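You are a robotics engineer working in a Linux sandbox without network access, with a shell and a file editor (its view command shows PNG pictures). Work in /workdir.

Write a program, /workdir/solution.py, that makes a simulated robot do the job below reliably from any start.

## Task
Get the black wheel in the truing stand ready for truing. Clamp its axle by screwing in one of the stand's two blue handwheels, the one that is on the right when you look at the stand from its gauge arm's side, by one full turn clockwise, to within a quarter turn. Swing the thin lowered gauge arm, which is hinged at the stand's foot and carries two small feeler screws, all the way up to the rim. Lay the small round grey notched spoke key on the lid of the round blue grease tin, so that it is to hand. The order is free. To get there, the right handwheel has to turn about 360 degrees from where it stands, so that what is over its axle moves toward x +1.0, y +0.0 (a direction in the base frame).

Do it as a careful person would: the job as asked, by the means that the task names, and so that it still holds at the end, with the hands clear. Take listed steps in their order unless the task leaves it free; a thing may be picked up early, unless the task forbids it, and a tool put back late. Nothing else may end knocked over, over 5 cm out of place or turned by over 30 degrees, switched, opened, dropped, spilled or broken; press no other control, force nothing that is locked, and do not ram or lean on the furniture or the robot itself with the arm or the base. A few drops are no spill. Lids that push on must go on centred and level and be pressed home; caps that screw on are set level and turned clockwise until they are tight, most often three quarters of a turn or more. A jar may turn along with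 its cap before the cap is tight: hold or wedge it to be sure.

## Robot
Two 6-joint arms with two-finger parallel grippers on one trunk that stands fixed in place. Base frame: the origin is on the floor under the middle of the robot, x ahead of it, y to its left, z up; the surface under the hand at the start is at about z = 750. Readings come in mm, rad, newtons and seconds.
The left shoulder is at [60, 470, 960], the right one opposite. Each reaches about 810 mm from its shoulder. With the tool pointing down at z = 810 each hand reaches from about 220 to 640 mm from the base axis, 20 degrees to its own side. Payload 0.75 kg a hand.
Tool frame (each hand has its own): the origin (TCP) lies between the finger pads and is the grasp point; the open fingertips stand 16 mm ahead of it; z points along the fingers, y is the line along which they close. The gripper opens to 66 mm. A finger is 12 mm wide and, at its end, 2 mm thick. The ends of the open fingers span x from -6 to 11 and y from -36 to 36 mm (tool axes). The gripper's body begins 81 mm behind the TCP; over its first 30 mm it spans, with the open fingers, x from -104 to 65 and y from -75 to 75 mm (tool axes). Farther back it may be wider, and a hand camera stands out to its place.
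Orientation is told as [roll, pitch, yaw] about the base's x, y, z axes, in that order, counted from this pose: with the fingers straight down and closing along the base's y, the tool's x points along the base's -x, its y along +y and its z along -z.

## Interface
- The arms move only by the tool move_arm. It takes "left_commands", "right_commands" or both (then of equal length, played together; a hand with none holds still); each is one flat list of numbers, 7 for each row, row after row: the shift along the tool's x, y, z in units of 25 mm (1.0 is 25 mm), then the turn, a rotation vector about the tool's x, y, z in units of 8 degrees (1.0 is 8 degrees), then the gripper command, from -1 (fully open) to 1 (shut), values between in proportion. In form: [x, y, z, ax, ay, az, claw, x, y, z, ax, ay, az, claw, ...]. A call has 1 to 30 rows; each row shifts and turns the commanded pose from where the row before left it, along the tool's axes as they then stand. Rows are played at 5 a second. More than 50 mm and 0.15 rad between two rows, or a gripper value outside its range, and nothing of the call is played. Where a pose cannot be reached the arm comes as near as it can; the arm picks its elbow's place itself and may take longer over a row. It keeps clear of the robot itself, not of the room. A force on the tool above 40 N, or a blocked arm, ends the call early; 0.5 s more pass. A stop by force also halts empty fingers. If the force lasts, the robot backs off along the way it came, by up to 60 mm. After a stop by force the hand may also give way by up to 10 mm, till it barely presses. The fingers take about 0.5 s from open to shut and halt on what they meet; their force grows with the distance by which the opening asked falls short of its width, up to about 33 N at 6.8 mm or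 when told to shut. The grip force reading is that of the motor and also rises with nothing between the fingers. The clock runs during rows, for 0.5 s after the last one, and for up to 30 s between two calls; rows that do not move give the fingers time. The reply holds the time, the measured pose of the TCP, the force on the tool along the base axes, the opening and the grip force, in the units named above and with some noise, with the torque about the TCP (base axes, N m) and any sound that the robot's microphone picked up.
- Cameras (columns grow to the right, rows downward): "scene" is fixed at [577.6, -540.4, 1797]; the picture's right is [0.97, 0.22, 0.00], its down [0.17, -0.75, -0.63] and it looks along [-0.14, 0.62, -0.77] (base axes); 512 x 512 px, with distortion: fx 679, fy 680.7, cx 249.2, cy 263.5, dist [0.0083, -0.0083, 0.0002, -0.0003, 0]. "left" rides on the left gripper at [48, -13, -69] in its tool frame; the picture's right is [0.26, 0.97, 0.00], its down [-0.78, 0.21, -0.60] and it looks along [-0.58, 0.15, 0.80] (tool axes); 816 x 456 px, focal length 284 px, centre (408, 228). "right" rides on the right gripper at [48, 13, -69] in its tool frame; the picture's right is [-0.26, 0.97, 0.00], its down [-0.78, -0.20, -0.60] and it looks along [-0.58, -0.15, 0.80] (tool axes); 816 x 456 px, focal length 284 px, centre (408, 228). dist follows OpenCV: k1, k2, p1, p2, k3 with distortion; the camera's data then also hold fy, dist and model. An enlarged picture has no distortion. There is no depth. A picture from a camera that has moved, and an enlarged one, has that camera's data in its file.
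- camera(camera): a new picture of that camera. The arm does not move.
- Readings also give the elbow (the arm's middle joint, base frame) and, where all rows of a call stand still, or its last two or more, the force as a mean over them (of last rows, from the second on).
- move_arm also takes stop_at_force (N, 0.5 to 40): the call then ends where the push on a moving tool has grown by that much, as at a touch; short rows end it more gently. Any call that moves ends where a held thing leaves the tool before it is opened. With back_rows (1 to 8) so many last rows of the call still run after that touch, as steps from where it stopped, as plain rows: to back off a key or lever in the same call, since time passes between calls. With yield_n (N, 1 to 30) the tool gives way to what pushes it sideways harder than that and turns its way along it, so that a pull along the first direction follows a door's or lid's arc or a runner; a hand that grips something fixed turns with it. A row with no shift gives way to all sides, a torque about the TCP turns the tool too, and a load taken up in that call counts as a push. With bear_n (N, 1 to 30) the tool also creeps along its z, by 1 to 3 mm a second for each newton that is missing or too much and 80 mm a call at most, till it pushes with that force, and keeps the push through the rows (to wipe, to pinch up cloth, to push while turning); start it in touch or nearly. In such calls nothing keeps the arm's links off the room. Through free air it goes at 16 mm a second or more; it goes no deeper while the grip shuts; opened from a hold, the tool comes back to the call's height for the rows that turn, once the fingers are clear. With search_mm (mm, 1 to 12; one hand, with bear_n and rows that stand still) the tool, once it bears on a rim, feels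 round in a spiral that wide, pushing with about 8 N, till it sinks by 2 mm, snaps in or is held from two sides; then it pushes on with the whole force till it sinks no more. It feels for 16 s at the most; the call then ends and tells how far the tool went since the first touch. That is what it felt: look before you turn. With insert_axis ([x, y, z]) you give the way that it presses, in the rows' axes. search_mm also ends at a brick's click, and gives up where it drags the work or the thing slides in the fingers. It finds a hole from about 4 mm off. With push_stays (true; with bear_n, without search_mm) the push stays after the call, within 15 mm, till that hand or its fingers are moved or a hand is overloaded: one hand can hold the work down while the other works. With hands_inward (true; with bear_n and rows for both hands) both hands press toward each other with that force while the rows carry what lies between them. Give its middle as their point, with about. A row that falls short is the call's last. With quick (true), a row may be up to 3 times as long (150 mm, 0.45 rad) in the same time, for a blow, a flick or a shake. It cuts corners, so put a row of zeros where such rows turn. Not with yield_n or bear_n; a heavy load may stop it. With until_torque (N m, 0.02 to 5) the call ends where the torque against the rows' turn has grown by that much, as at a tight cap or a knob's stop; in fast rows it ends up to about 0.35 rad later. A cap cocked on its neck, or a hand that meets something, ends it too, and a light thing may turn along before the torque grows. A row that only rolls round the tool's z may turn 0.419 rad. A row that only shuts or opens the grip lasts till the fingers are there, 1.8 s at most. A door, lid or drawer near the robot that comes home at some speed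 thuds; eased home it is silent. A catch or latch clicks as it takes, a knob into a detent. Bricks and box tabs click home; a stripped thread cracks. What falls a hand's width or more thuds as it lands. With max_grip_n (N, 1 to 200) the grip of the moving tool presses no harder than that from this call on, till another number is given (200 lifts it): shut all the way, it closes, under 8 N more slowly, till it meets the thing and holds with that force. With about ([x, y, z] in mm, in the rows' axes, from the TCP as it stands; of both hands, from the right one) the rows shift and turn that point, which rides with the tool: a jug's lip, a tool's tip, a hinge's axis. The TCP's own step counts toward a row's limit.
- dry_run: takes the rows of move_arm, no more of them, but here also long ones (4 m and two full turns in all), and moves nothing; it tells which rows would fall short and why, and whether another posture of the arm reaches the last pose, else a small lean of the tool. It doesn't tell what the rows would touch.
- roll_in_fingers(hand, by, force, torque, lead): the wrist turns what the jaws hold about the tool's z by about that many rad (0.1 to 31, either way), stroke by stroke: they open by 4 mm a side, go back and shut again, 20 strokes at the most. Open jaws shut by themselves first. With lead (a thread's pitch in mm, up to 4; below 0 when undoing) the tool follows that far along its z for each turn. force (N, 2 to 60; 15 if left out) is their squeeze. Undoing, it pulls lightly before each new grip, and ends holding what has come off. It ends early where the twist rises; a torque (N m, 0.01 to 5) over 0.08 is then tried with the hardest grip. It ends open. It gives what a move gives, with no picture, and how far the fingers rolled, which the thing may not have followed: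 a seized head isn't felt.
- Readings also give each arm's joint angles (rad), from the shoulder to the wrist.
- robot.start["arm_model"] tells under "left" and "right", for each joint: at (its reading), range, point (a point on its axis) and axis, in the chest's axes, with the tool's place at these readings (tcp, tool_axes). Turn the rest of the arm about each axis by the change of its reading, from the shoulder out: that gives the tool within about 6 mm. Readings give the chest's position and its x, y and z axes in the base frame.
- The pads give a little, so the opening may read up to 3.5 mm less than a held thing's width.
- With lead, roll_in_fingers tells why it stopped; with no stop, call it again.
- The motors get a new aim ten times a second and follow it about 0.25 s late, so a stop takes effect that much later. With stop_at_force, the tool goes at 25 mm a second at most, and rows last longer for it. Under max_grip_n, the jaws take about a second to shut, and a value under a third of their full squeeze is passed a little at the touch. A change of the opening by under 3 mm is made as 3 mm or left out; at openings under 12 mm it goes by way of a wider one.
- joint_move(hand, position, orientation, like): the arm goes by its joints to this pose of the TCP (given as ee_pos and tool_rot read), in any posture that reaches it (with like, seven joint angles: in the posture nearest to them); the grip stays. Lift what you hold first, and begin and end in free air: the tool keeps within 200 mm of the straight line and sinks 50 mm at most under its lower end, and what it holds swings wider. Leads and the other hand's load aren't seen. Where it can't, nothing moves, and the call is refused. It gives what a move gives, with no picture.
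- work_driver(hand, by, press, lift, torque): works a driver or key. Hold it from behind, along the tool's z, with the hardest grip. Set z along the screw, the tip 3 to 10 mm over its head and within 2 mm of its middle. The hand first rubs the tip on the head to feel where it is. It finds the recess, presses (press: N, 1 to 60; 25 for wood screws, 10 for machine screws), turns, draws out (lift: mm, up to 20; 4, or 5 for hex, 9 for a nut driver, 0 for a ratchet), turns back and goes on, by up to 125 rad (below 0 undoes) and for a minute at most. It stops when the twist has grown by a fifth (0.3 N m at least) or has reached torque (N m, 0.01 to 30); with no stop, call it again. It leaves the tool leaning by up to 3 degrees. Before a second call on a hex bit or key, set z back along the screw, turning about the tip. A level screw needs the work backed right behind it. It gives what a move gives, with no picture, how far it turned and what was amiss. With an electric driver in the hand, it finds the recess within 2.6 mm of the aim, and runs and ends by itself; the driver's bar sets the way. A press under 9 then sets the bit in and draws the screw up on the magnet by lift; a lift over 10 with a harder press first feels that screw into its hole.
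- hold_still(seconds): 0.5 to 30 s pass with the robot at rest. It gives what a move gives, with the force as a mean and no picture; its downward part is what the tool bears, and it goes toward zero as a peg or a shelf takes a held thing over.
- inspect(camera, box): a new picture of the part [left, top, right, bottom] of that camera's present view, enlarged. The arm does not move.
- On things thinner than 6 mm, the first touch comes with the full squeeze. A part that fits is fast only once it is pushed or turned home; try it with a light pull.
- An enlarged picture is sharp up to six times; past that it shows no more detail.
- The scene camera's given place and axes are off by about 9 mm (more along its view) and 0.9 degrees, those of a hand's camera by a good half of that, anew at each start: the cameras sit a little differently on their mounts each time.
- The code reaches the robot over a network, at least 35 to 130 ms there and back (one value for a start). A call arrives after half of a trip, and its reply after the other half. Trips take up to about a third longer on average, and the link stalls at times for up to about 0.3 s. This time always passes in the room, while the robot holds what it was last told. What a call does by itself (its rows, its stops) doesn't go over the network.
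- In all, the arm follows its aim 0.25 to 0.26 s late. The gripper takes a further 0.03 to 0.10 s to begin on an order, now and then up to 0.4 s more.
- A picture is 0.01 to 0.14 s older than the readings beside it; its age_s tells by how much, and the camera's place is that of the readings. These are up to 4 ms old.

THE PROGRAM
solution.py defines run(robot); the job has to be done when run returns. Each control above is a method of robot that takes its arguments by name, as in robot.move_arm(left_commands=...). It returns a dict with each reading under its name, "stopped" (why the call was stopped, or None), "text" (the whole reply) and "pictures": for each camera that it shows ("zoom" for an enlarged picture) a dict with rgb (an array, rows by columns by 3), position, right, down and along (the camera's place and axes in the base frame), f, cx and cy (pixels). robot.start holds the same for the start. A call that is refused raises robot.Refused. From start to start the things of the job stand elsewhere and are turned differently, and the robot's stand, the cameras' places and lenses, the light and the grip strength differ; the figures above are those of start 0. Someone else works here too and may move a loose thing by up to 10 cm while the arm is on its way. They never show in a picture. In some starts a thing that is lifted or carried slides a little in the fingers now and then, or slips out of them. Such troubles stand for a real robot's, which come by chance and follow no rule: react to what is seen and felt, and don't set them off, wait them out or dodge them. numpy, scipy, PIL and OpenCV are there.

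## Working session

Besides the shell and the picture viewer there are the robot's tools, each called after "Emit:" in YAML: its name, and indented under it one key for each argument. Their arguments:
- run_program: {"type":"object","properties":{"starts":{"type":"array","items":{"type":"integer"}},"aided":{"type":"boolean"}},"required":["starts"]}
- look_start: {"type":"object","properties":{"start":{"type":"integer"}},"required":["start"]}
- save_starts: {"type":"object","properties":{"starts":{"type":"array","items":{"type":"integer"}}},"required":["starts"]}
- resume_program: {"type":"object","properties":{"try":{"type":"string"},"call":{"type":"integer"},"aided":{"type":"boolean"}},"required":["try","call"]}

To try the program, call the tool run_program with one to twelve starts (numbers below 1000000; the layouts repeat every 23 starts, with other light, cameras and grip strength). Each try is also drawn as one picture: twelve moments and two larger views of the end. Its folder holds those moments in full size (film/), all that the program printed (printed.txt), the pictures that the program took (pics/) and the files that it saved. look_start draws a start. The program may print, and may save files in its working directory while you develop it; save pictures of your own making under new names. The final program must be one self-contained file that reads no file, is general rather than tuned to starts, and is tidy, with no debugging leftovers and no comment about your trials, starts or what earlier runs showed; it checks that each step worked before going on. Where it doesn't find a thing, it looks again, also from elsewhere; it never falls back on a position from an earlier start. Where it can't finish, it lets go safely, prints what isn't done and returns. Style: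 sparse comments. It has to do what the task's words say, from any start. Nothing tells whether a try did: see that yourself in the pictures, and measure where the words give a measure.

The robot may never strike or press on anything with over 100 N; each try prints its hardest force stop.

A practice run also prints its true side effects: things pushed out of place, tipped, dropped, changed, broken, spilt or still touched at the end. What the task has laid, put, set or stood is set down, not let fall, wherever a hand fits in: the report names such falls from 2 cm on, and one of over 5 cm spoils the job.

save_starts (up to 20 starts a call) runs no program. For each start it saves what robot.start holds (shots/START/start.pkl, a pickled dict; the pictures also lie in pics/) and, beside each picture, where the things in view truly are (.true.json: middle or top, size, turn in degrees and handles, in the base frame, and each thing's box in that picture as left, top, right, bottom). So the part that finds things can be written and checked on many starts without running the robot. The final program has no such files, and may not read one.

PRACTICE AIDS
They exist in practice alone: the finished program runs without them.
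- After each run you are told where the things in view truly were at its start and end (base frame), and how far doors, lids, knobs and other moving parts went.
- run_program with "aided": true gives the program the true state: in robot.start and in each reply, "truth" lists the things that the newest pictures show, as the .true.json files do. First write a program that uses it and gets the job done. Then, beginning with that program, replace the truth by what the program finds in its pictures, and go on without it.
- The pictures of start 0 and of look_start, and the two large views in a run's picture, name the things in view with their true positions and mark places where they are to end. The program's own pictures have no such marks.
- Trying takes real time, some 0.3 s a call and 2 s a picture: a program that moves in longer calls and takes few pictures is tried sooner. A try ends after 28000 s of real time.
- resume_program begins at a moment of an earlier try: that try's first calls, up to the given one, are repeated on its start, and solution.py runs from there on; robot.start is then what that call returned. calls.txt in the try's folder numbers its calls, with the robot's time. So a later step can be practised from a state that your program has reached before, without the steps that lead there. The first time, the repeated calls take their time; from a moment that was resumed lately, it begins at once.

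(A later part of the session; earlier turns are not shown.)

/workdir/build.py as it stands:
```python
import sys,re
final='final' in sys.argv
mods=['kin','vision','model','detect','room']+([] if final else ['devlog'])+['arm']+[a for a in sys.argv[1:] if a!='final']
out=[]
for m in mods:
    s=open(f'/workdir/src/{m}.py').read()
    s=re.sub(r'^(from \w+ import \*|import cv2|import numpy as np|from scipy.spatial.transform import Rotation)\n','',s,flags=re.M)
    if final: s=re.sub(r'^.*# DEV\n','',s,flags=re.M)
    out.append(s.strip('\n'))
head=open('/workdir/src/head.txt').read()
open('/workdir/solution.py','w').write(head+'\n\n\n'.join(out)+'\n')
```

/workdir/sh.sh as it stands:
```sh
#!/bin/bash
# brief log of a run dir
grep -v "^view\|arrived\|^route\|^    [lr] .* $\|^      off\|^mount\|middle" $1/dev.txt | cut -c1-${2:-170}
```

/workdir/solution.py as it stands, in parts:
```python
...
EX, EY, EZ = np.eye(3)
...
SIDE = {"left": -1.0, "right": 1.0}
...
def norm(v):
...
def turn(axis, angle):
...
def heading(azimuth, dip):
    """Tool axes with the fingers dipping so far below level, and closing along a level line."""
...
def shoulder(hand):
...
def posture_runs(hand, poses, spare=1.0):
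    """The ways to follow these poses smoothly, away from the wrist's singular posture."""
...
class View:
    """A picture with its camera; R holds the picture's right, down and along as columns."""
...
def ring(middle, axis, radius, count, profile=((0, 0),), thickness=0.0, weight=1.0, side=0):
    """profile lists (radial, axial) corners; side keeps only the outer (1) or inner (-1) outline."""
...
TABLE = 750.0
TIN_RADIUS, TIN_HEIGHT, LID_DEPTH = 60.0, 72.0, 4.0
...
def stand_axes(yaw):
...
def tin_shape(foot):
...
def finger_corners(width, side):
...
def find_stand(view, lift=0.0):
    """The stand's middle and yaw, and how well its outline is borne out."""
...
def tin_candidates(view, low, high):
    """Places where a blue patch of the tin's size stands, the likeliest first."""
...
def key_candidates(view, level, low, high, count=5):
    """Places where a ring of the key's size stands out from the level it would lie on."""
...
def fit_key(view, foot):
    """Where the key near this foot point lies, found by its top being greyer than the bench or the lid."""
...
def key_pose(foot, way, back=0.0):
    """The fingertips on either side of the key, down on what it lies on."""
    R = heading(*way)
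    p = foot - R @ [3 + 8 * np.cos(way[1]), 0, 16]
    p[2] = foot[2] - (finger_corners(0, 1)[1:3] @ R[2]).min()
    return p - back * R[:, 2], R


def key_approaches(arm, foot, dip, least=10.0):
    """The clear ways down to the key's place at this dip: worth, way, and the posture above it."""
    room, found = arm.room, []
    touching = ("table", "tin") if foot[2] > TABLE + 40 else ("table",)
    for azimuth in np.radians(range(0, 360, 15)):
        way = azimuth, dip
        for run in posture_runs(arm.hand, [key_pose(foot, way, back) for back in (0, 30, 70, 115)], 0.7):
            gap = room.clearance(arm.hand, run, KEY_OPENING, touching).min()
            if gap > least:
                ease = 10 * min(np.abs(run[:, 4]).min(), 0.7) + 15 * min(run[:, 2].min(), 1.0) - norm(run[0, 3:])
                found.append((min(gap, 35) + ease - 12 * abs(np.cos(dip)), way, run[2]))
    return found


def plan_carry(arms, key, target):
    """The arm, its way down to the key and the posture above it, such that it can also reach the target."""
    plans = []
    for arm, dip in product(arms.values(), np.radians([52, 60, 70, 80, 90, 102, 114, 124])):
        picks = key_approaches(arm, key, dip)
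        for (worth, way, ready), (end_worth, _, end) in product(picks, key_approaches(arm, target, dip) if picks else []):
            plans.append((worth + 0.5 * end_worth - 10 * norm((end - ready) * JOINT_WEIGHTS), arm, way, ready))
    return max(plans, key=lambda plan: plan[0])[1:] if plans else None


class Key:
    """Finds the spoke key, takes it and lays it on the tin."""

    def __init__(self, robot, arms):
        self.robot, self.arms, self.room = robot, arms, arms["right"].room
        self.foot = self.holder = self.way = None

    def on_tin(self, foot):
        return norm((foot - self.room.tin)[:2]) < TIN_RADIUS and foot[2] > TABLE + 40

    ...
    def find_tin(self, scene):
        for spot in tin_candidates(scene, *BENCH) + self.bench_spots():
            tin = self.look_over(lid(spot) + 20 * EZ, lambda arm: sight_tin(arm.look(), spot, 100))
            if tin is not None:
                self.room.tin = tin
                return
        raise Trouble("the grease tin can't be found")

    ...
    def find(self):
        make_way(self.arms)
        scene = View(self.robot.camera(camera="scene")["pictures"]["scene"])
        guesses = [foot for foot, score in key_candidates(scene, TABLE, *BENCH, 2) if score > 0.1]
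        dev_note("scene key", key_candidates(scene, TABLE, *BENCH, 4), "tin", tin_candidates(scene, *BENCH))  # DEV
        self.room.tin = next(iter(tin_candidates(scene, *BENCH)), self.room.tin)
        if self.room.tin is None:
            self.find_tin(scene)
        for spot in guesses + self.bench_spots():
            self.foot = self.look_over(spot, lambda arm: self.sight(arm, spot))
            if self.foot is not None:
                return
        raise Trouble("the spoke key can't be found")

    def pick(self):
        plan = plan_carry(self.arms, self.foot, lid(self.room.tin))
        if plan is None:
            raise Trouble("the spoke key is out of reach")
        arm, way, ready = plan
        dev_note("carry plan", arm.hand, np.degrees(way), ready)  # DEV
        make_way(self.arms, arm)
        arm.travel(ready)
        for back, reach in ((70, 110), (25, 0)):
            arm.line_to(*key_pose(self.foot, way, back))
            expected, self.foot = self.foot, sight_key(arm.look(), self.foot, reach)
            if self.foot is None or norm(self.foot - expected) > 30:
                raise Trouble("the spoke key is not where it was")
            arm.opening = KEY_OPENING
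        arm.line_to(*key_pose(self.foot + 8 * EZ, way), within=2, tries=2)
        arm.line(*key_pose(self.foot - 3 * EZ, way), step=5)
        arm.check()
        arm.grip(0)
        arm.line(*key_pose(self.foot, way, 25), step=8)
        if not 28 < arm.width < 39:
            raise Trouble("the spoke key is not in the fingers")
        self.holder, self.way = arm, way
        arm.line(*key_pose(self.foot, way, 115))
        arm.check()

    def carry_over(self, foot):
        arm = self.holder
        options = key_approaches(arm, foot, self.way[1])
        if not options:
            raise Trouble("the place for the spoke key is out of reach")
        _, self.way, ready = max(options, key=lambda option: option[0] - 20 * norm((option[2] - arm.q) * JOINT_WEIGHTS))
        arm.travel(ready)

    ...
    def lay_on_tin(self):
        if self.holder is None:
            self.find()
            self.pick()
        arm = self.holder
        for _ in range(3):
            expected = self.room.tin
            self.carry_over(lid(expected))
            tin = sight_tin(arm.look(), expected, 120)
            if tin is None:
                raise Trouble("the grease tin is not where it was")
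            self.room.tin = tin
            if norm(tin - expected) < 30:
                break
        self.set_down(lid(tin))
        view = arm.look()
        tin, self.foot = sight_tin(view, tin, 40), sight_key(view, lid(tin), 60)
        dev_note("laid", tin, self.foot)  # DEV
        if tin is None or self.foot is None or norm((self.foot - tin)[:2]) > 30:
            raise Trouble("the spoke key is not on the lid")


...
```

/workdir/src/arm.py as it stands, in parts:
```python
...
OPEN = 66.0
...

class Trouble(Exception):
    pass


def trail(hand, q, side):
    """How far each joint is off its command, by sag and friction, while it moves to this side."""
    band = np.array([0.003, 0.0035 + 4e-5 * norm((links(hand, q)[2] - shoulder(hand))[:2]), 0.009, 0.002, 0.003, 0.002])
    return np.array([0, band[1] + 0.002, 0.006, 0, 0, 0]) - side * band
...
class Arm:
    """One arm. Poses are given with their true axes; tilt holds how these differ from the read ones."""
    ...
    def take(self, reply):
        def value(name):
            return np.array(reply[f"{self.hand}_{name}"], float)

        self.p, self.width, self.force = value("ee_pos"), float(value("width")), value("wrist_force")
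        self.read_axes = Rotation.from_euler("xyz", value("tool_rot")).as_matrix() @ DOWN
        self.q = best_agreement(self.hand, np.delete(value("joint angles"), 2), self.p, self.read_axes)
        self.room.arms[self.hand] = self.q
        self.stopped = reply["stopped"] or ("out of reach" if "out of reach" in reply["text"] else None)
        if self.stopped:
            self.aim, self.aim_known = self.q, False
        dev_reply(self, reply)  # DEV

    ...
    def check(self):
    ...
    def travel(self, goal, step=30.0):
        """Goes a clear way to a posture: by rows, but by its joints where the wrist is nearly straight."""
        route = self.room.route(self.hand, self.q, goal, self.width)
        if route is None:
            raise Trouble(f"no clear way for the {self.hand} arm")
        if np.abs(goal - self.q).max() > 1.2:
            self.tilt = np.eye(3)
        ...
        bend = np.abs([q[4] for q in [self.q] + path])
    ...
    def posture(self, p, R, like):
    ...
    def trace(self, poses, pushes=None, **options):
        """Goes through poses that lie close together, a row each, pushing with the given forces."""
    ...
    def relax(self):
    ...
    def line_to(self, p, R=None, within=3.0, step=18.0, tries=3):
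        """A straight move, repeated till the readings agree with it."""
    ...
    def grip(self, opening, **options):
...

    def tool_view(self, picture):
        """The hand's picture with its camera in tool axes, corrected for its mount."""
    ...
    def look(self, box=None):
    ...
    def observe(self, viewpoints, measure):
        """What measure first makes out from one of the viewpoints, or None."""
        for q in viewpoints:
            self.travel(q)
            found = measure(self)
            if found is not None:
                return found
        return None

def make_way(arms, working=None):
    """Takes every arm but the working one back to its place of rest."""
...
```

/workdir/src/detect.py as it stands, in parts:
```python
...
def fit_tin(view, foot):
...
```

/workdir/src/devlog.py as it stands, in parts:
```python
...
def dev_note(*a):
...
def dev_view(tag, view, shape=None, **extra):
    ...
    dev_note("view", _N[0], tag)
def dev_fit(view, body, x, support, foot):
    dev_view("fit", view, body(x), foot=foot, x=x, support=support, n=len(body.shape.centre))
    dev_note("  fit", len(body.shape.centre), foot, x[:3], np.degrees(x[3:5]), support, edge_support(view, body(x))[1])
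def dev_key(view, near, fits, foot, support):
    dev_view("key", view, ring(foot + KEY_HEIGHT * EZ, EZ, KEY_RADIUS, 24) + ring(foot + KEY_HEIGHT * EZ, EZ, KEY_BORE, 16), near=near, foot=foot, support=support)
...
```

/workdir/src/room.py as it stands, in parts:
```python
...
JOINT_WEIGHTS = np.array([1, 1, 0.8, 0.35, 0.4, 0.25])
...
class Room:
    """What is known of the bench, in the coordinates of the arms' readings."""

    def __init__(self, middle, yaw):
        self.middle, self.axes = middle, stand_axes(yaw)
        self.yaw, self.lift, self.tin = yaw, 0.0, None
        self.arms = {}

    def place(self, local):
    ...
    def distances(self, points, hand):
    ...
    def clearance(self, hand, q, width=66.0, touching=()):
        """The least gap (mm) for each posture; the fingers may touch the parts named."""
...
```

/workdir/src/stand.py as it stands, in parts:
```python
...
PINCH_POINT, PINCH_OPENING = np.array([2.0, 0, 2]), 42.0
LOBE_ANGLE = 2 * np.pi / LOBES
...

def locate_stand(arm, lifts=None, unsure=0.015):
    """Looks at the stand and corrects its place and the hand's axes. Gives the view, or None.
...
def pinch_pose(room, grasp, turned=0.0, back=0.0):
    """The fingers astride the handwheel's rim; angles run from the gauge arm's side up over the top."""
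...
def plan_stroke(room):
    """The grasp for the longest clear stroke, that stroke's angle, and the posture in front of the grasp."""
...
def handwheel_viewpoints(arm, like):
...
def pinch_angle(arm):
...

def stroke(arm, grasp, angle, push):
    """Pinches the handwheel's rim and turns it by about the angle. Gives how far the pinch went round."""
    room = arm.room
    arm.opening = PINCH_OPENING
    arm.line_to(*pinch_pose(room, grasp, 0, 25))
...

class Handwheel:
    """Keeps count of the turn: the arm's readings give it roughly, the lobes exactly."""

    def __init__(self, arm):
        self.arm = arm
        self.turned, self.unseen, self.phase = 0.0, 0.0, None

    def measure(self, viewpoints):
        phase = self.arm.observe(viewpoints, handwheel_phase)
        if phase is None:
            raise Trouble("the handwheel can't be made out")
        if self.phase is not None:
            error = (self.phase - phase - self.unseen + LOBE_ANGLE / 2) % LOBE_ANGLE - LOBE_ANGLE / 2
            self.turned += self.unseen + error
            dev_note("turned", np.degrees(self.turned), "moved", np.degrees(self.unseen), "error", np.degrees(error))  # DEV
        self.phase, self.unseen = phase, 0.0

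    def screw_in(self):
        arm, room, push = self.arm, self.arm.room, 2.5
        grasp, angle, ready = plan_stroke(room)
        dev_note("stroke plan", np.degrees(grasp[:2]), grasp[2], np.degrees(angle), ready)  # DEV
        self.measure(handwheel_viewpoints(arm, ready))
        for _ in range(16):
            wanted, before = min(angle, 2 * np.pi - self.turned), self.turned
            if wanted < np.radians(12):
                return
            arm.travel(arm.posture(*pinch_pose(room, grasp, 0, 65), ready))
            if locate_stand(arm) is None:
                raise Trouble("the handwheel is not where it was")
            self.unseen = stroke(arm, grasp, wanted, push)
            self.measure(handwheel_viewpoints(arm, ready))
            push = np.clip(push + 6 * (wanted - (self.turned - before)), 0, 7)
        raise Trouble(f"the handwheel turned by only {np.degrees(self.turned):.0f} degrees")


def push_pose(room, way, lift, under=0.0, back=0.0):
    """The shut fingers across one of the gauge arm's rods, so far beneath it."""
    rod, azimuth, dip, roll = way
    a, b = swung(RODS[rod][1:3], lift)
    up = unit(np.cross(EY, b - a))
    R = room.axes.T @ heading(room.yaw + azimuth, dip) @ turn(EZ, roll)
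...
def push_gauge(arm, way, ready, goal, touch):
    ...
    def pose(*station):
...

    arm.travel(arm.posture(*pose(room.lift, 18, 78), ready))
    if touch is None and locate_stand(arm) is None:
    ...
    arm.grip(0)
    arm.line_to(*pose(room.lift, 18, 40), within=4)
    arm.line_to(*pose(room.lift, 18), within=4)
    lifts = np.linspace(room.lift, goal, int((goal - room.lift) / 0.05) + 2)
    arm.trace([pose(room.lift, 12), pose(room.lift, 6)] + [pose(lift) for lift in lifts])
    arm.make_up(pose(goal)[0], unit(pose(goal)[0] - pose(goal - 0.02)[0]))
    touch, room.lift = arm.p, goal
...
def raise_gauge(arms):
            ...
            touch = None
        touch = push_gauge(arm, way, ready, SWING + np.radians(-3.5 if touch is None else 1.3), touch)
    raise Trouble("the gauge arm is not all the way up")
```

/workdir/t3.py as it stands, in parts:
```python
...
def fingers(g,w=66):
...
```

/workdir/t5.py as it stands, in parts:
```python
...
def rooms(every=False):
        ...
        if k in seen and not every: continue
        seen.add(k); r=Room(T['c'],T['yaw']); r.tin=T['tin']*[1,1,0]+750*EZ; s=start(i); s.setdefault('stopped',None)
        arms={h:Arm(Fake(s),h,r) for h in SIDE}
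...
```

```bash
cd /workdir && python3 - <<'EOF'
def sub(f,a,b):
    s=open(f).read(); assert s.count(a)==1,(f,a,s.count(a)); open(f,'w').write(s.replace(a,b))
sub('src/room.py','''    def __init__(self, middle, yaw):
        self.middle, self.axes = middle, stand_axes(yaw)
        self.yaw, self.lift, self.tin = yaw, 0.0, None
        self.arms = {}
''','''    def __init__(self):
        self.middle = self.yaw = self.axes = self.tin = None
        self.lift, self.arms = 0.0, {}

    def set_stand(self, middle, yaw):
        self.middle, self.yaw, self.axes = middle, yaw, stand_axes(yaw)
''')
sub('t5.py',"r=Room(T['c'],T['yaw']);","r=Room(); r.set_stand(T['c'],T['yaw']);")
sub('src/arm.py','''class Trouble(Exception):
    pass
''','''class Trouble(Exception):
    pass


class NoWay(Trouble):
    pass
''')
sub('src/arm.py','''raise Trouble(f"no clear way for the {self.hand} arm")''','''raise NoWay(f"no clear way for the {self.hand} arm")''')
sub('src/arm.py','''self.aim, self.aim_known = self.q, False''','''self.aim, self.aim_known = self.q - trail(self.hand, self.q, 0), False''')
sub('src/arm.py','''        for q in viewpoints:
            self.travel(q)
            found''','''        for q in viewpoints:
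            try:
                self.travel(q)
            except NoWay:
                continue
            found''')
sub('src/arm.py','''    def tool_view(self, picture):''','''    def withdraw(self):
        """Backs the hand out of a tight place, along its fingers."""
        if self.room.clearance(self.hand, self.q, self.width)[0] < 30:
            self.line(self.p - 60 * self.R[:, 2])

    def tool_view(self, picture):''')

s=open('src/stand.py').read()
i=s.index('def stroke('); j=s.index('def push_pose')
s=s[:i]+'''class Handwheel:
    """Keeps count of the turn: the arm's readings give it roughly, the lobes exactly."""

    def __init__(self, arms):
        self.arms, self.arm, self.room = arms, arms["right"], arms["right"].room
        self.turned, self.unseen, self.phase = 0.0, 0.0, None

    def measure(self, like):
        phase = self.arm.observe(handwheel_viewpoints(self.arm, like), handwheel_phase)
        if phase is None:
            raise Trouble("the handwheel can't be made out")
        if self.phase is not None:
            error = (self.phase - phase - self.unseen + LOBE_ANGLE / 2) % LOBE_ANGLE - LOBE_ANGLE / 2
            self.turned += self.unseen + error
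            dev_note("turned", np.degrees(self.turned), "moved", np.degrees(self.unseen), "error", np.degrees(error))  # DEV
        self.phase, self.unseen = phase, 0.0

    def stroke(self, grasp, angle, push):
        """Pinches the rim and turns it by about the angle."""
        arm, room = self.arm, self.room
        arm.opening = PINCH_OPENING
        arm.line_to(*pinch_pose(room, grasp, 0, 25))
        arm.line_to(*pinch_pose(room, grasp), within=3.5, tries=2)
        if 7 < arm.grip(0) < 18:
            before, off = pinch_angle(arm), arm.p - pinch_pose(room, grasp)[0]
            turns = np.linspace(0, angle, int(angle / 0.1) + 2)[1:]
            poses = [pinch_pose(room, grasp, turned) for turned in turns]
            pushes = [push * room.axes @ turn(EY, grasp[0] + turned) @ EZ for turned in turns]
            arm.trace([(p + off, R) for p, R in poses], pushes)
            self.unseen += pinch_angle(arm) - before
            arm.relax()
        arm.grip(PINCH_OPENING)
        arm.line(arm.p - 50 * arm.R[:, 2])
        arm.opening = OPEN

    def screw_in(self):
        arm, room, push = self.arm, self.room, 2.5
        make_way(self.arms, arm)
        grasp, angle, ready = plan_stroke(room)
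        dev_note("stroke plan", np.degrees(grasp[:2]), grasp[2], np.degrees(angle), ready)  # DEV
        self.measure(ready)
        for _ in range(14):
            wanted, before = min(angle, 2 * np.pi - self.turned), self.turned
            if wanted < np.radians(12):
                return
            arm.travel(arm.posture(*pinch_pose(room, grasp, 0, 65), ready))
            if locate_stand(arm) is None:
                raise Trouble("the handwheel is not where it was")
            self.stroke(grasp, wanted, push)
            self.measure(ready)
            push = np.clip(push + 6 * (wanted - (self.turned - before)), 0, 7)
        raise Trouble(f"the handwheel turned by only {np.degrees(self.turned):.0f} degrees")


'''+s[j:]
open('src/stand.py','w').write(s)
sub('src/stand.py','''    room = arm.room
    off = np.zeros(3) if touch is None''','''    room, start = arm.room, min(arm.room.lift, goal)
    off = np.zeros(3) if touch is None''')
sub('src/stand.py','''    arm.travel(arm.posture(*pose(room.lift, 18, 78), ready))''','''    arm.travel(arm.posture(*pose(start, 18, 78), ready))''')
sub('src/stand.py','''    arm.line_to(*pose(room.lift, 18, 40), within=4)
    arm.line_to(*pose(room.lift, 18), within=4)
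    lifts = np.linspace(room.lift, goal, int((goal - room.lift) / 0.05) + 2)
    arm.trace([pose(room.lift, 12), pose(room.lift, 6)] + [pose(lift) for lift in lifts])
''','''    arm.line_to(*pose(start, 18, 40), within=4)
    arm.line_to(*pose(start, 18), within=4)
    lifts = np.linspace(start, goal, int((goal - start) / 0.05) + 2)
    arm.trace([pose(start, 12), pose(start, 6)] + [pose(lift) for lift in lifts])
''')
sub('src/stand.py','np.radians(-3.5 if touch is None else 1.3)','np.radians(-5.5 if touch is None else 1.3)')
sub('src/stand.py','''def locate_stand(arm,''','''def survey(robot, arms):
    """Finds the stand with the scene camera or, failing that, with a hand turned toward the bench."""
    room = arms["right"].room
    for arm in (None, *arms.values()):
        if arm is None:
            view = scene_view(robot)
        else:
            arm.travel_in_place(heading(np.arctan2(-arm.p[1], 300), 1.1))
            view = arm.look()
        middle, yaw, support = find_stand(view, room.lift)
        dev_note("survey", middle, np.degrees(yaw), support)  # DEV
        if support > 0.45:
            return room.set_stand(middle, yaw)
    raise Trouble("the truing stand can't be found")


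def locate_stand(arm,''')
sub('src/stand.py','arm.travel_in_place(heading(np.arctan2(-arm.p[1], 300), 1.1))','arm.line(arm.p, heading(np.arctan2(-arm.p[1], 300), 1.1))')
sub('src/stand.py','''def survey(''','''def scene_view(robot):
    return View(robot.camera(camera="scene")["pictures"]["scene"])


def survey(''')
EOF
cat > src/key.py <<'EOF'
from stand import *

BENCH = np.array([170.0, -560]), np.array([720.0, 560])
KEY_OPENING, KEY_WIDTHS = 52.0, (28.0, 39.0)


def sight_tin(view, near, reach):
    """The foot of the tin if it is seen within about reach of a point, else None."""
    fits = [fit_tin(view, foot) for foot in [near] + tin_candidates(view, near[:2] - reach, near[:2] + reach)]
    foot, support = max(fits, key=lambda fit: fit[1] * (abs(fit[0][2] - TABLE) < 35))
    dev_tin(view, near, fits, foot, support)  # DEV
    return foot if support > 0.5 and abs(foot[2] - TABLE) < 35 else None


def sight_key(view, near, reach):
    """The foot of the key if it is seen within reach of a point and on its level, else None."""
    found = key_candidates(view, near[2], near[:2] - reach, near[:2] + reach) if reach else []
    fits = [fit_key(view, foot) for foot in [near] + [foot for foot, _ in found]]
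    foot, support = max(fits, key=lambda fit: fit[1] * (abs(fit[0][2] - near[2]) < 30))
    dev_key(view, near, fits, foot, support)  # DEV
    return foot if support > 0.38 and abs(foot[2] - near[2]) < 30 else None


def lid(tin):
    return tin + TIN_HEIGHT * EZ


def downward_viewpoints(arm, target, distance=230.0):
    eyes = []
    for dip, azimuth in [(90, 0), *product((75, 60, 45), range(0, 360, 45))]:
        line = target - np.outer(np.linspace(0.15, 1, 12), distance * heading(np.radians(azimuth), np.radians(dip))[:, 2])
        parts = arm.room.distances(line, arm.hand)
        if min(parts[name].min() for name in ("wheel", "tin") if name in parts) > 15:
            eyes.append((0.5 * (90 - dip), line[-1]))
    around = ring(target, EZ, 90, 8).centre
    return arm.viewpoints(target, eyes, show=np.vstack([around, (around + 2 * target) / 3]))


def key_pose(foot, way, back=0.0):
    """The fingertips on either side of the key, down on what it lies on."""
    R = heading(*way)
    p = foot - R @ [3 + 8 * np.cos(way[1]), 0, 16]
    p[2] = foot[2] - (finger_corners(0, 1)[1:3] @ R[2]).min()
    return p - back * R[:, 2], R


def key_approaches(arm, foot, dip):
    """The clear ways down to the key's place at this dip: worth, way, and the posture above it."""
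    room, found = arm.room, []
    touching = ("table", "tin") if foot[2] > TABLE + 40 else ("table",)
    for azimuth in np.radians(range(0, 360, 15)):
        way = azimuth, dip
        for run in posture_runs(arm.hand, [key_pose(foot, way, back) for back in (0, 30, 70, 115)], 0.7):
            gap = room.clearance(arm.hand, run, KEY_OPENING, touching).min()
            if gap > 10:
                ease = 10 * min(np.abs(run[:, 4]).min(), 0.7) + 15 * min(run[:, 2].min(), 1.0) - norm(run[0, 3:])
                found.append((min(gap, 35) + ease - 12 * abs(np.cos(dip)), way, run[2]))
    return found


def plan_carry(arms, key, target):
    """The arm, its way down to the key and the posture above it, such that it can also reach the target."""
    plans = []
    for arm, dip in product(arms.values(), np.radians([52, 60, 70, 80, 90, 102, 114, 124])):
        picks = key_approaches(arm, key, dip)
        for (worth, way, ready), (end_worth, _, end) in product(picks, key_approaches(arm, target, dip) if picks else []):
            plans.append((worth + 0.5 * end_worth - 10 * norm((end - ready) * JOINT_WEIGHTS), arm, way, ready))
    return max(plans, key=lambda plan: plan[0])[1:] if plans else None


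class Key:
    """Finds the spoke key, takes it and lays it on the tin."""

    def __init__(self, robot, arms):
        self.robot, self.arms, self.room = robot, arms, arms["right"].room
        self.foot = self.origin = self.hand = self.way = None
        self.laid, self.searches = False, 0

    @property
    def holder(self):
        arm = self.arms.get(self.hand)
        return arm if arm and arm.opening == 0 and KEY_WIDTHS[0] < arm.width < KEY_WIDTHS[1] else None

    def look_over(self, target, measure):
        """What measure makes out from above the target; each search takes another viewpoint."""
        middle = target if self.room.tin is None else (target + self.room.tin) / 2
        nearest = sorted(self.arms.values(), key=lambda arm: norm(middle - shoulder(arm.hand)))
        for arm in [self.holder] if self.holder else nearest:
            viewpoints = downward_viewpoints(arm, target)
            if viewpoints:
                make_way(self.arms, arm)
                return arm.observe([viewpoints[self.searches % len(viewpoints)]], measure)
        return None

    def bench_spots(self):
        spots = [self.room.place(np.array([u, v, 0])) for v in (130, -50, 320, -230) for u in (-260, -420)]
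        return [np.array([x, y, TABLE]) for x, y, _ in spots if x > BENCH[0][0]]

    def find_tin(self):
        spots = tin_candidates(scene_view(self.robot), *BENCH)
        spots = spots if self.room.tin is None else [self.room.tin] + spots
        self.room.tin = next(iter(spots), None)
        for spot in spots + self.bench_spots():
            tin = self.look_over(lid(spot) + 20 * EZ, lambda arm: sight_tin(arm.look(), spot, 100))
            if tin is not None:
                self.room.tin = tin
                return
        self.searches += 1
        raise Trouble("the grease tin can't be found")

    def sight(self, view, spot):
        """The key on the bench near a spot, or on the lid."""
        tin = sight_tin(view, self.room.tin, 60)
        if tin is None:
            return sight_key(view, spot, 170)
        self.room.tin, foot = tin, sight_key(view, lid(tin), 50)
        return sight_key(view, spot, 170) if foot is None else foot

    def find(self):
        if self.room.tin is None:
            self.find_tin()
        make_way(self.arms)
        guesses = [foot for foot, score in key_candidates(scene_view(self.robot), TABLE, *BENCH, 2) if score > 0.1]
        dev_note("scene key", guesses)  # DEV
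        for spot in guesses + self.bench_spots():
            self.foot = self.look_over(spot, lambda arm: self.sight(arm.look(), spot))
            if self.foot is not None:
                return
        self.searches += 1
        raise Trouble("the spoke key can't be found")

    def approach(self, target):
        """Brings the open fingers just over the key, following it if it has been moved. Gives the arm."""
        for _ in range(4):
            plan, self.origin, self.foot = plan_carry(self.arms, self.foot, target), self.foot, None
            if plan is None:
                raise Trouble("the spoke key is out of reach")
            arm, self.way, ready = plan
            dev_note("carry plan", arm.hand, np.degrees(self.way), ready)  # DEV
            make_way(self.arms, arm)
            arm.travel(ready)
            for back in (70, 25):
                arm.line_to(*key_pose(self.origin, self.way, back))
                foot = sight_key(arm.look(), self.origin, 110)
                if foot is None or norm(foot - self.origin) > 30:
                    break
                self.origin, arm.opening = foot, KEY_OPENING
            else:
                return arm
            if foot is None:
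                break
            arm.withdraw()
            self.foot, arm.opening = foot, OPEN
        raise Trouble("the spoke key is not where it was")

    def pick(self, target):
        arm, self.laid = self.approach(target), False
        arm.line_to(*key_pose(self.origin + 8 * EZ, self.way), within=2, tries=2)
        arm.line(*key_pose(self.origin - 2 * EZ, self.way), step=5)
        arm.check()
        arm.relax()
        self.hand = arm.hand
        arm.grip(0)
        arm.line(*key_pose(self.origin, self.way, 25), step=8)
        if self.holder is None:
            raise Trouble("the spoke key is not in the fingers")
        arm.line(*key_pose(self.origin, self.way, 115))
        arm.check()

    def held(self):
        if self.holder is None:
            raise Trouble("the spoke key slipped out of the fingers")
        return self.holder

    def carry_over(self, foot):
        arm = self.held()
        options = key_approaches(arm, foot, self.way[1])
        if not options:
            raise Trouble("the place for the spoke key is out of reach")
        _, self.way, ready = max(options, key=lambda option: option[0] - 20 * norm((option[2] - arm.q) * JOINT_WEIGHTS))
        arm.travel(ready)

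    def set_down(self, foot):
        self.held().line_to(*key_pose(foot + 14 * EZ, self.way))
        arm = self.held()
        arm.line(*key_pose(foot - 5 * EZ, self.way), step=5)
        arm.relax()
        arm.line(arm.p + 1.5 * EZ)
        arm.grip(KEY_OPENING - 6)
        arm.line(*key_pose(foot + 15 * EZ, self.way), step=8)
        arm.opening = OPEN
        arm.line(*key_pose(foot, self.way, 80))
        return arm

    def put_back(self):
        self.carry_over(self.origin)
        self.set_down(self.origin)

    def carry_to_tin(self):
        for _ in range(4):
            expected = self.room.tin
            self.carry_over(lid(expected))
            tin = sight_tin(self.held().look(), expected, 60)
            if tin is None:
                self.find_tin()
                continue
            self.room.tin = tin
            if norm(tin - expected) < 30:
                return
        raise Trouble("the grease tin is not where it was")

    def is_on_lid(self):
        return self.laid and self.foot is not None and norm(self.foot - lid(self.room.tin)) < 30

    def lay_on_tin(self):
        if self.holder is None:
            if self.foot is None:
                self.find()
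            if self.is_on_lid():
                return
            self.pick(lid(self.room.tin))
        self.carry_to_tin()
        arm, self.laid = self.set_down(lid(self.room.tin)), True
        self.foot = self.sight(arm.look(), self.room.tin)
        dev_note("laid", self.room.tin, self.foot)  # DEV
        if not self.is_on_lid():
            raise Trouble("the spoke key is not on the lid")
EOF
cat > src/main.py <<'EOF'
from key import *


class Job:
    def __init__(self, robot):
        self.robot, self.room = robot, Room()
        self.arms = {hand: Arm(robot, hand, self.room) for hand in SIDE}
        self.handwheel, self.key = Handwheel(self.arms), Key(robot, self.arms)

    def attempt(self, step, tries=1, between=None):
        """Tries a step till it works; gives None, or the last trouble."""
        trouble = None
        for _ in range(tries):
            try:
                if trouble and between:
                    between()
                return step()
            except (Trouble, self.robot.Refused) as error:
                trouble = str(error)
                dev_note("TROUBLE", trouble)  # DEV
                print("trouble:", trouble)  # DEV
        return trouble

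    def survey(self):
        survey(self.robot, self.arms)

    def back_off(self):
        """Frees both hands from the work; the key stays in the hand that holds it."""
        for arm in self.arms.values():
            if arm is not self.key.holder and arm.opening == 0 and arm.width > 4:
                arm.grip(min(arm.width + 24, OPEN))
            self.attempt(arm.withdraw)
            if arm is not self.key.holder:
                arm.opening = OPEN

    def rest(self):
        self.back_off()
        make_way(self.arms)

    def start_afresh(self):
        self.rest()
        self.survey()

    def raise_gauge(self):
        raise_gauge(self.arms)

    def do(self):
        """Does the job and gives the troubles of the parts that are not done."""
        trouble = self.attempt(self.survey, 3)
        if trouble:
            return {"the whole job": trouble}
        undone = {"clamping the axle": self.attempt(self.handwheel.screw_in, 4, self.start_afresh)}
        self.attempt(self.back_off)
        self.attempt(self.key.find_tin, 2, self.rest)
        self.attempt(self.raise_gauge, 3, self.start_afresh)
        self.attempt(self.back_off)
        undone["laying the spoke key on the tin"] = self.attempt(self.key.lay_on_tin, 7, self.back_off)
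        if self.key.holder:
            self.attempt(self.key.put_back, 2, self.back_off)
        self.attempt(self.back_off)
        undone["raising the gauge arm"] = self.attempt(self.raise_gauge, 2, self.start_afresh)
        undone["taking the hands clear"] = self.attempt(self.rest, 3)
        return {part: trouble for part, trouble in undone.items() if trouble}


def run(robot):
    undone = Job(robot).do()
    for part, trouble in undone.items():
        print(f"Not done: {part} ({trouble}).")
    if not undone:
        print("Done: the axle is clamped, the gauge arm is up and the spoke key lies on the tin.")
EOF
python3 - <<'EOF'
s=open('/workdir/src/devlog.py').read()
i=s.index('def dev_fit'); j=s.index('def dev_key')
s=s[:i]+'''def dev_tin(view, near, fits, foot, support):
    dev_view("tin", view, tin_shape(foot), near=near, foot=foot, support=support)
    dev_note("  tin", near, "->", foot, support, np.array([100 * f[1] for f in fits]).round())
'''+s[j:]
open('/workdir/src/devlog.py','w').write(s)
EOF
python3 build.py stand key main && python3 -c "import ast;ast.parse(open('solution.py').read())" && python3 -m pyflakes solution.py
```

```text
python3.13: No module named pyflakes
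```

Emit:
run_program:
  starts: [0,5]
  aided: true

```text
start 0: the program ran to its end; ended at 315 s after 161 calls; force stops 0; side effects: none; picture: runs/020_start0/film.png
truly, at the start (base frame, mm): right handwheel middle [656.0, -133.0, 1092.0], turned to -360.0 degrees (shut 2160.0, open -3240.0); gauge arm middle [512.0, 26.0, 856.0], turned to 30.2 degrees (shut 0.0, open 32.0); round spoke key middle [401.0, 35.0, 753.0], turned -174.0 degrees; blue grease tin middle [382.0, 310.0, 786.0], turned 16.0 degrees
truly, at the end (base frame, mm): right handwheel middle [660.0, -131.0, 1092.0], turned to -0.2 degrees (shut 2160.0, open -3240.0); gauge arm middle [541.0, 21.0, 919.0], turned to -1.2 degrees (shut 0.0, open 32.0); round spoke key middle [386.0, 310.0, 825.0], turned 174.0 degrees; blue grease tin middle [382.0, 310.0, 786.0], turned 16.0 degrees
truly, parts that move: right handwheel turns from 2160 (shut) to -3240 (open) degrees: -360 at the start, -360 to -0.2 on the way, -0.2 at the end; gauge arm turns from 0 (shut) to 32 (open) degrees: 30.2 at the start, -1.2 to 31.8 on the way, -1.2 at the end; right axle cup slides from 12 (shut) to -18 (open) mm: -2 at the start, -2 to -0 on the way, -0 at the end; hub flanges turns from 0 (shut) to 4 (open) degrees: -0.2 at the start, -0.2 to -0.2 on the way, -0.2 at the end; wheel hub turns from 0 (shut) to 4 (open) degrees: -0.2 at the start, -0.2 to -0.2 on the way, -0.2 at the end; spare bronze wheel axle turns from 0 (shut) to 360 (open) degrees: 0.1 at the start, 0.1 to 0.1 on the way, 0.1 at the end; hub flanges turns from 0 (shut) to 4 (open) degrees: -0.3 at the start, -0.3 to -0.3 on the way, -0.3 at the end; wheel hub turns from 0 (shut) to 4 (open) degrees: 0.4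 at the start, 0.4 to 0.4 on the way, 0.4 at the end
trouble: the spoke key is not where it was
Done: the axle is clamped, the gauge arm is up and the spoke key lies on the tin.

start 5: the program ran to its end; ended at 279 s after 127 calls; force stops 0; side effects: none; picture: runs/020_start5/film.png
truly, at the start (base frame, mm): right handwheel middle [370.0, -558.0, 1092.0], turned to -360.0 degrees (shut 2160.0, open -3240.0); gauge arm middle [380.0, -343.0, 856.0], turned to 30.2 degrees (shut 0.0, open 32.0); round spoke key middle [374.0, -242.0, 753.0], turned 166.0 degrees; blue grease tin middle [511.0, -11.0, 786.0], turned -87.0 degrees; spare bronze wheel middle [56.0, -867.0, 825.0], turned -123.0 degrees; wheel hub middle [56.0, -867.0, 825.0], turned to -0.2 degrees (shut 0.0, open 4.0); hub flanges middle [56.0, -867.0, 825.0], turned to -0.2 degrees (shut 0.0, open 4.0); spare bronze wheel axle middle [56.0, -867.0, 825.0], turned to 0.1 degrees (shut 0.0, open 360.0); black bicycle wheel middle [469.0, -459.0, 1098.0], turned 44.0 degrees; hub flanges middle [469.0, -459.0, 1098.0], turned to -0.3 degrees (shut 0.0, open 4.0); wheel hub middle [469.0, -459.0, 1098.0], turned to 0.4 degrees (shut 0.0, open 4.0); black bicycle wheel axle middle [469.0, -459.0, 1098.0], turned to 0.8 degrees (shut 0.0, open 360.0)
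truly, at the end (base frame, mm): right handwheel middle [371.0, -554.0, 1092.0], turned to -2.0 degrees (shut 2160.0, open -3240.0); gauge arm middle [401.0, -363.0, 921.0], turned to -2.3 degrees (shut 0.0, open 32.0); round spoke key middle [513.0, -10.0, 825.0], turned -89.0 degrees; blue grease tin middle [511.0, -11.0, 786.0], turned -87.0 degrees; spare bronze wheel middle [56.0, -867.0, 825.0], turned -123.0 degrees; wheel hub middle [56.0, -867.0, 825.0], turned to -0.2 degrees (shut 0.0, open 4.0); hub flanges middle [56.0, -867.0, 825.0], turned to -0.2 degrees (shut 0.0, open 4.0); spare bronze wheel axle middle [56.0, -867.0, 825.0], turned to 0.0 degrees (shut 0.0, open 360.0)
truly, parts that move: right handwheel turns from 2160 (shut) to -3240 (open) degrees: -360 at the start, -360 to -2 on the way, -2 at the end; gauge arm turns from 0 (shut) to 32 (open) degrees: 30.2 at the start, -2.3 to 32 on the way, -2.3 at the end; wheel hub turns from 0 (shut) to 4 (open) degrees: -0.2 at the start, -0.2 to -0.2 on the way, -0.2 at the end; hub flanges turns from 0 (shut) to 4 (open) degrees: -0.2 at the start, -0.2 to -0.2 on the way, -0.2 at the end; spare bronze wheel axle turns from 0 (shut) to 360 (open) degrees: 0.1 at the start, 0 to 0.1 on the way, 0 at the end; hub flanges turns from 0 (shut) to 4 (open) degrees: -0.3 at the start, -0.3 to -0.3 on the way, -0.3 at the end; wheel hub turns from 0 (shut) to 4 (open) degrees: 0.4 at the start, 0.4 to 0.4 on the way, 0.4 at the end; black bicycle wheel axle turns from 0 (shut) to 360 (open) degrees: 0.8 at the start, 0.5 to 0.8 on the way, 0.8 at the end
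Done: the axle is clamped, the gauge arm is up and the spoke key lies on the tin.
```

```bash
cd /workdir && ./sh.sh runs/020_start0 150 | grep -v "TRUE right"
```

```text
TRUE gauge arm 30.2
TRUE round spoke key [401.0, 35.0, 753.0]
TRUE blue grease tin [382.0, 310.0, 786.0]
survey [ 649.2   16.6 1098.4] 0.07 0.69
stroke plan [-30.   0.] 1 62.0 [ 0.8  0.8  1.5  0.7 -1.4 -0.6]
stand fit [  7.6 -15.6  -0.5] [-1.8  0.2 -1.2] 0.66 0.35 1 gauge 30.2 0.0 0.0
phase 14.06 [42. 47. 58. 73. 60. 55. 45. 38. 32. 29. 33. 33.]
stand fit [ 2.  -3.6 -2.4] [-0.4  0.5 -0.7] 0.8 0.3 1 gauge 30.2 0.0 0.0
TRUE gauge arm 30.3
TRUE gauge arm 30.4
TRUE gauge arm 30.5
stand fit [-0.2  2.2  0. ] [-1.7  0.  -0.8] 0.65 0.34 1 gauge 30.2 0.0 0.0
phase 5.67 [74. 75. 75. 66. 47. 38. 31. 30. 28. 34. 38. 52.]
turned 59.82 moved 61.38 error -1.56
stand fit [ 0.6 -1.5 -1.5] [-0.3  0.3 -1.1] 0.75 0.3 1 gauge 30.2 0.0 0.0
TRUE gauge arm 30.7
stand fit [-0.3  1.3  0.9] [-1.6 -0.  -0.7] 0.67 0.33 1 gauge 30.2 0.0 0.0
phase 46.59 [65. 52. 43. 35. 32. 31. 33. 37. 45. 57. 72. 73.]
turned 121.76 moved 63.46 error -1.51
stand fit [ 0.2 -0.7 -1.9] [-0.4  0.3 -1.3] 0.76 0.3 1 gauge 30.2 0.0 0.0
TRUE gauge arm 30.8
TRUE gauge arm 30.9
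TRUE gauge arm 31.0
stand fit [-0.2  0.6  1.6] [-1.7 -0.1 -0.8] 0.69 0.34 1 gauge 30.2 0.0 0.0
phase 37.77 [44. 34. 30. 30. 34. 36. 45. 62. 72. 73. 64. 51.]
turned 182.0 moved 61.44 error -1.2
stand fit [ 0.8 -0.4 -1.3] [-0.3  0.3 -1.4] 0.78 0.3 1 gauge 30.2 0.0 0.0
TRUE gauge arm 31.2
TRUE gauge arm 31.3
stand fit [1.3 0.8 2.1] [-1.7 -0.1 -0.5] 0.68 0.33 1 gauge 30.2 0.0 0.0
phase 25.95 [32. 33. 36. 43. 67. 72. 74. 70. 61. 47. 37. 34.]
turned 245.26 moved 65.87 error -2.61
stand fit [ 2.7 -1.6 -0.2] [-0.5  0.3 -1.1] 0.78 0.3 1 gauge 30.2 0.0 0.0
TRUE gauge arm 31.5
stand fit [-1.7  2.3 -0.2] [-1.8  0.  -0.4] 0.68 0.34 1 gauge 30.2 0.0 0.0
phase 14.42 [39. 53. 72. 74. 73. 67. 50. 40. 33. 27. 30. 35.]
turned 308.22 moved 59.65 error 3.31
stand fit [ 0.8 -1.4 -0.5] [-0.3  0.2 -1.4] 0.78 0.3 1 gauge 30.2 0.0 0.0
TRUE gauge arm 31.6
TRUE gauge arm 31.7
TRUE gauge arm 31.8
stand fit [-1.1  0.6  1.4] [-1.6 -0.1 -0.5] 0.67 0.33 1 gauge 30.2 0.0 0.0
phase 14.04 [39. 56. 73. 74. 73. 65. 46. 36. 32. 29. 31. 35.]
turned 360.03 moved 52.01 error -0.2
  tin [370. 316. 750.] -> [388.6 307.5 749.7] 0.99 [99. 99.]
push plan left [-100.   24.    0.] [ 0.4  0.7  1.7 -1.7 -1.1  0.9]
stand fit [-18.1   2.    4.3] [-1.2 -1.5 -2. ] 0.76 0.66 1 gauge 31.78 0.77 0.65
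stand fit [-0.6 -1.2  1. ] [-1.  -0.7 -1.9] 0.73 0.45 1 gauge 31.76 0.7 0.97
TRUE gauge arm 4.1
TRUE gauge arm 2.1
TRUE gauge arm 1.7
stand fit [ 0.  -0.8 -1.9] [ 0.4 -0.4 -0.1] 0.71 0.84 1 gauge 1.68 0.71 1.0
TRUE gauge arm 1.2
TRUE gauge arm -1.1
TRUE gauge arm -1.2
stand fit [ 0.   0.2 -0.2] [-0.1  0.  -0. ] 0.7 0.83 1 gauge -1.24 0.7 1.0
scene key [array([393.5,  38.5, 750. ]), array([548., 283., 750.])]
  tin [388.6 307.5 749.7] -> [387.5 304.7 750.7] 0.66 [66.]
  key [387.5 304.7 822.7] -> [389.5 293.1 831.6] 0.0 [0.]
  key [393.5  38.5 750. ] -> [406.2  30.4 754.3] 0.67 [ 3. 67.  6.  5.  7.]
carry plan left [180. 114.] [ 1.1  0.7  1.4 -0.5  0.9 -1.8]
  key [406.2  30.4 754.3] -> [397.8  22.1 756. ] 0.63 [63. 63.  6.  5.]
TRUE round spoke key [371.0, 90.0, 754.0]
  key [397.8  22.1 756. ] -> [395.5  87.6 760.9] 0.08 [2. 5. 8. 3. 7.]
TROUBLE the spoke key is not where it was
TRUE round spoke key [371.0, 90.0, 753.0]
scene key [array([362. ,  95.5, 750. ]), array([548., 283., 750.])]
  tin [387.5 304.7 750.7] -> [398.  320.7 727. ] 0.48 [48.]
  key [362.   95.5 750. ] -> [375.8  84.2 756.4] 0.69 [ 8. 69. 14. 11.  6.  5.]
carry plan left [270.  80.] [ 0.8  0.5  1.6  0.1  0.9 -0.8]
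  key [375.8  84.2 756.4] -> [372.7  81.9 753.9] 0.63 [63. 63.  9.  6.  4. 10.]
  key [372.7  81.9 753.9] -> [371.1  81.7 752.8] 0.65 [65. 65.  2.]
TRUE round spoke key [370.0, 90.0, 754.0]
TRUE round spoke key [373.0, 93.0, 779.0]
TRUE round spoke key [374.0, 109.0, 867.0]
TRUE round spoke key [390.0, 319.0, 895.0]
  tin [387.5 304.7 750.7] -> [386.7 308.7 753. ] 0.95 [95. 94.]
TRUE round spoke key [384.0, 311.0, 842.0]
TRUE round spoke key [385.0, 310.0, 826.0]
TRUE round spoke key [386.0, 310.0, 826.0]
TRUE round spoke key [386.0, 310.0, 829.0]
TRUE round spoke key [386.0, 310.0, 825.0]
  tin [386.7 308.7 753. ] -> [387.3 308.9 751.7] 0.99 [99. 99.]
  key [387.3 308.9 823.7] -> [390.1 309.7 824.1] 0.77 [77. 77. 21.]
laid [387.3 308.9 751.7] [390.1 309.7 824.1]
push plan right [ 90.   8. -30.] [ 0.4  0.5  1.8 -1.4 -1.2  0.3]
stand fit [17.4  2.4 -0.2] [-0.5 -1.6  1.2] 0.74 0.82 1 gauge -1.24 0.77 1.0
```

```bash
cd /workdir && ./sh.sh runs/020_start5 150 | grep -v "TRUE right"
```

```text
TRUE gauge arm 30.2
TRUE round spoke key [374.0, -242.0, 753.0]
TRUE blue grease tin [511.0, -11.0, 786.0]
survey [ 460.8 -463.7 1098.4] -44.88 0.74
stroke plan [30.  0.] 1 62.0 [ 0.6 -0.7  2.2 -1.   1.5  1.5]
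stand fit [ 9.8  0.9 -8.4] [ 1.1  2.2 -1.1] 0.58 0.41 2 gauge 29.79 0.68 0.22
phase 12.25 [38. 58. 61. 61. 60. 57. 40. 36. 35. 31. 28. 35.]
stand fit [-4.5 -5.2  2.6] [-0.9  0.4 -2.2] 0.68 0.25 1 gauge 30.2 0.0 0.0
TRUE gauge arm 30.3
TRUE gauge arm 30.4
stand fit [ 2.2  2.  -2.1] [-0.7  1.2 -2.2] 0.54 0.28 2 gauge 30.2 0.0 0.0
phase 42.43 [53. 38. 37. 32. 32. 35. 38. 41. 60. 63. 63. 61.]
turned 72.68 moved 57.97 error 14.7
stand fit [-0.4 -3.2  1.2] [-0.6  0.3 -2.4] 0.72 0.24 1 gauge 30.2 0.0 0.0
TRUE gauge arm 30.5
TRUE gauge arm 30.6
TRUE gauge arm 30.7
stand fit [ 0.4  3.3 -1.6] [-0.8  1.1 -2.1] 0.54 0.28 2 gauge 30.2 0.0 0.0
phase 14.16 [41. 50. 62. 63. 62. 59. 40. 39. 35. 32. 34. 37.]
turned 152.37 moved 60.24 error 19.45
stand fit [-1.5 -2.8  2.7] [-1.   0.5 -2.5] 0.71 0.24 1 gauge 30.2 0.0 0.0
TRUE gauge arm 30.8
TRUE gauge arm 30.9
stand fit [ 2.6  3.3 -3.2] [-0.7  1.2 -2.1] 0.54 0.28 2 gauge 30.2 0.0 0.0
phase 0.13 [63. 62. 56. 39. 37. 32. 34. 33. 37. 38. 58. 63.]
turned 217.83 moved 54.06 error 11.4
stand fit [-2.6 -1.9  3.4] [-0.7  0.3 -2.5] 0.69 0.24 1 gauge 30.2 0.0 0.0
TRUE gauge arm 31.0
TRUE gauge arm 31.1
stand fit [ 3.1  0.9 -2.1] [-0.8  1.1 -1.8] 0.51 0.28 2 gauge 30.2 0.0 0.0
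phase 38.02 [40. 35. 31. 33. 37. 40. 43. 61. 64. 64. 62. 55.]
turned 282.8 moved 54.78 error 10.19
stand fit [-0.9 -4.1  0.6] [-0.7  0.5 -2.3] 0.73 0.25 1 gauge 30.2 0.0 0.0
TRUE gauge arm 31.3
stand fit [3.  1.  0.4] [-0.6  0.7 -2.8] 0.54 0.3 2 gauge 30.2 0.0 0.0
phase 12.99 [40. 59. 63. 63. 62. 59. 41. 39. 37. 31. 36. 33.]
turned 359.26 moved 57.33 error 19.12
  tin [454. -32. 750.] -> [507.9 -25.6 744.6] 0.9 [47. 90.]
push plan right [120.  24.   0.] [-0.5  0.3  2.7 -1.9 -1.2  0.2]
stand fit [13.7 -1.2  7.5] [-1.2 -1.4 -1.3] 0.64 0.73 2 gauge 30.81 0.68 1.0
stand fit [-2.9  1.8 -9.6] [-2.9  1.2 -1.2] 0.65 0.38 2 gauge 31.59 0.63 0.86
TRUE gauge arm 32.0
TRUE gauge arm 7.1
TRUE gauge arm 6.3
TRUE gauge arm 9.3
stand fit [ 4.7  9.  12. ] [ 1.5 -3.  -2. ] 0.65 0.72 2 gauge 9.04 0.71 1.0
TRUE gauge arm -1.9
TRUE gauge arm -2.3
stand fit [-2.4 -0.9 -1. ] [-1.3 -1.4 -3.1] 0.61 0.71 2 gauge -2.59 0.62 0.94
scene key [array([ 359., -251.,  750.])]
  tin [507.9 -25.6 744.6] -> [518.4 -10.  725.8] 0.38 [38.]
  key [ 359. -251.  750.] -> [ 369.6 -251.8  753.7] 0.59 [59. 59.  5.  5.  3.  4.]
carry plan right [ 90. 114.] [ 0.8  0.5  1.6 -0.3  1.3 -0.6]
  key [ 369.6 -251.8  753.7] -> [ 373.1 -250.2  751.9] 0.6 [60. 60.  8.  5. 26.  3.]
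  key [ 373.1 -250.2  751.9] -> [ 375.8 -248.1  751.9] 0.57 [57. 57.  6.  3. 30.]
TRUE round spoke key [374.0, -242.0, 754.0]
TRUE round spoke key [375.0, -231.0, 774.0]
TRUE round spoke key [375.0, -194.0, 857.0]
TRUE round spoke key [475.0, -24.0, 881.0]
  tin [507.9 -25.6 744.6] -> [512.2 -21.1 747.8] 0.91 [70. 91.]
TRUE round spoke key [508.0, -13.0, 834.0]
TRUE round spoke key [511.0, -13.0, 826.0]
TRUE round spoke key [512.0, -11.0, 829.0]
TRUE round spoke key [514.0, -10.0, 831.0]
TRUE round spoke key [513.0, -10.0, 825.0]
  tin [512.2 -21.1 747.8] -> [510.2 -22.  748.3] 0.98 [98. 98.]
  key [510.2 -22.  820.3] -> [513.9 -20.2 818.5] 0.85 [85. 85.]
laid [510.2 -22.  748.3] [513.9 -20.2 818.5]
push plan right [120.   8. -30.] [-0.6  0.1  2.6 -1.9 -1.6 -0.1]
stand fit [ 1.  -0.3 -0.7] [-1.1 -1.8 -2.6] 0.42 0.73 10 gauge -2.33 0.42 1.0
```

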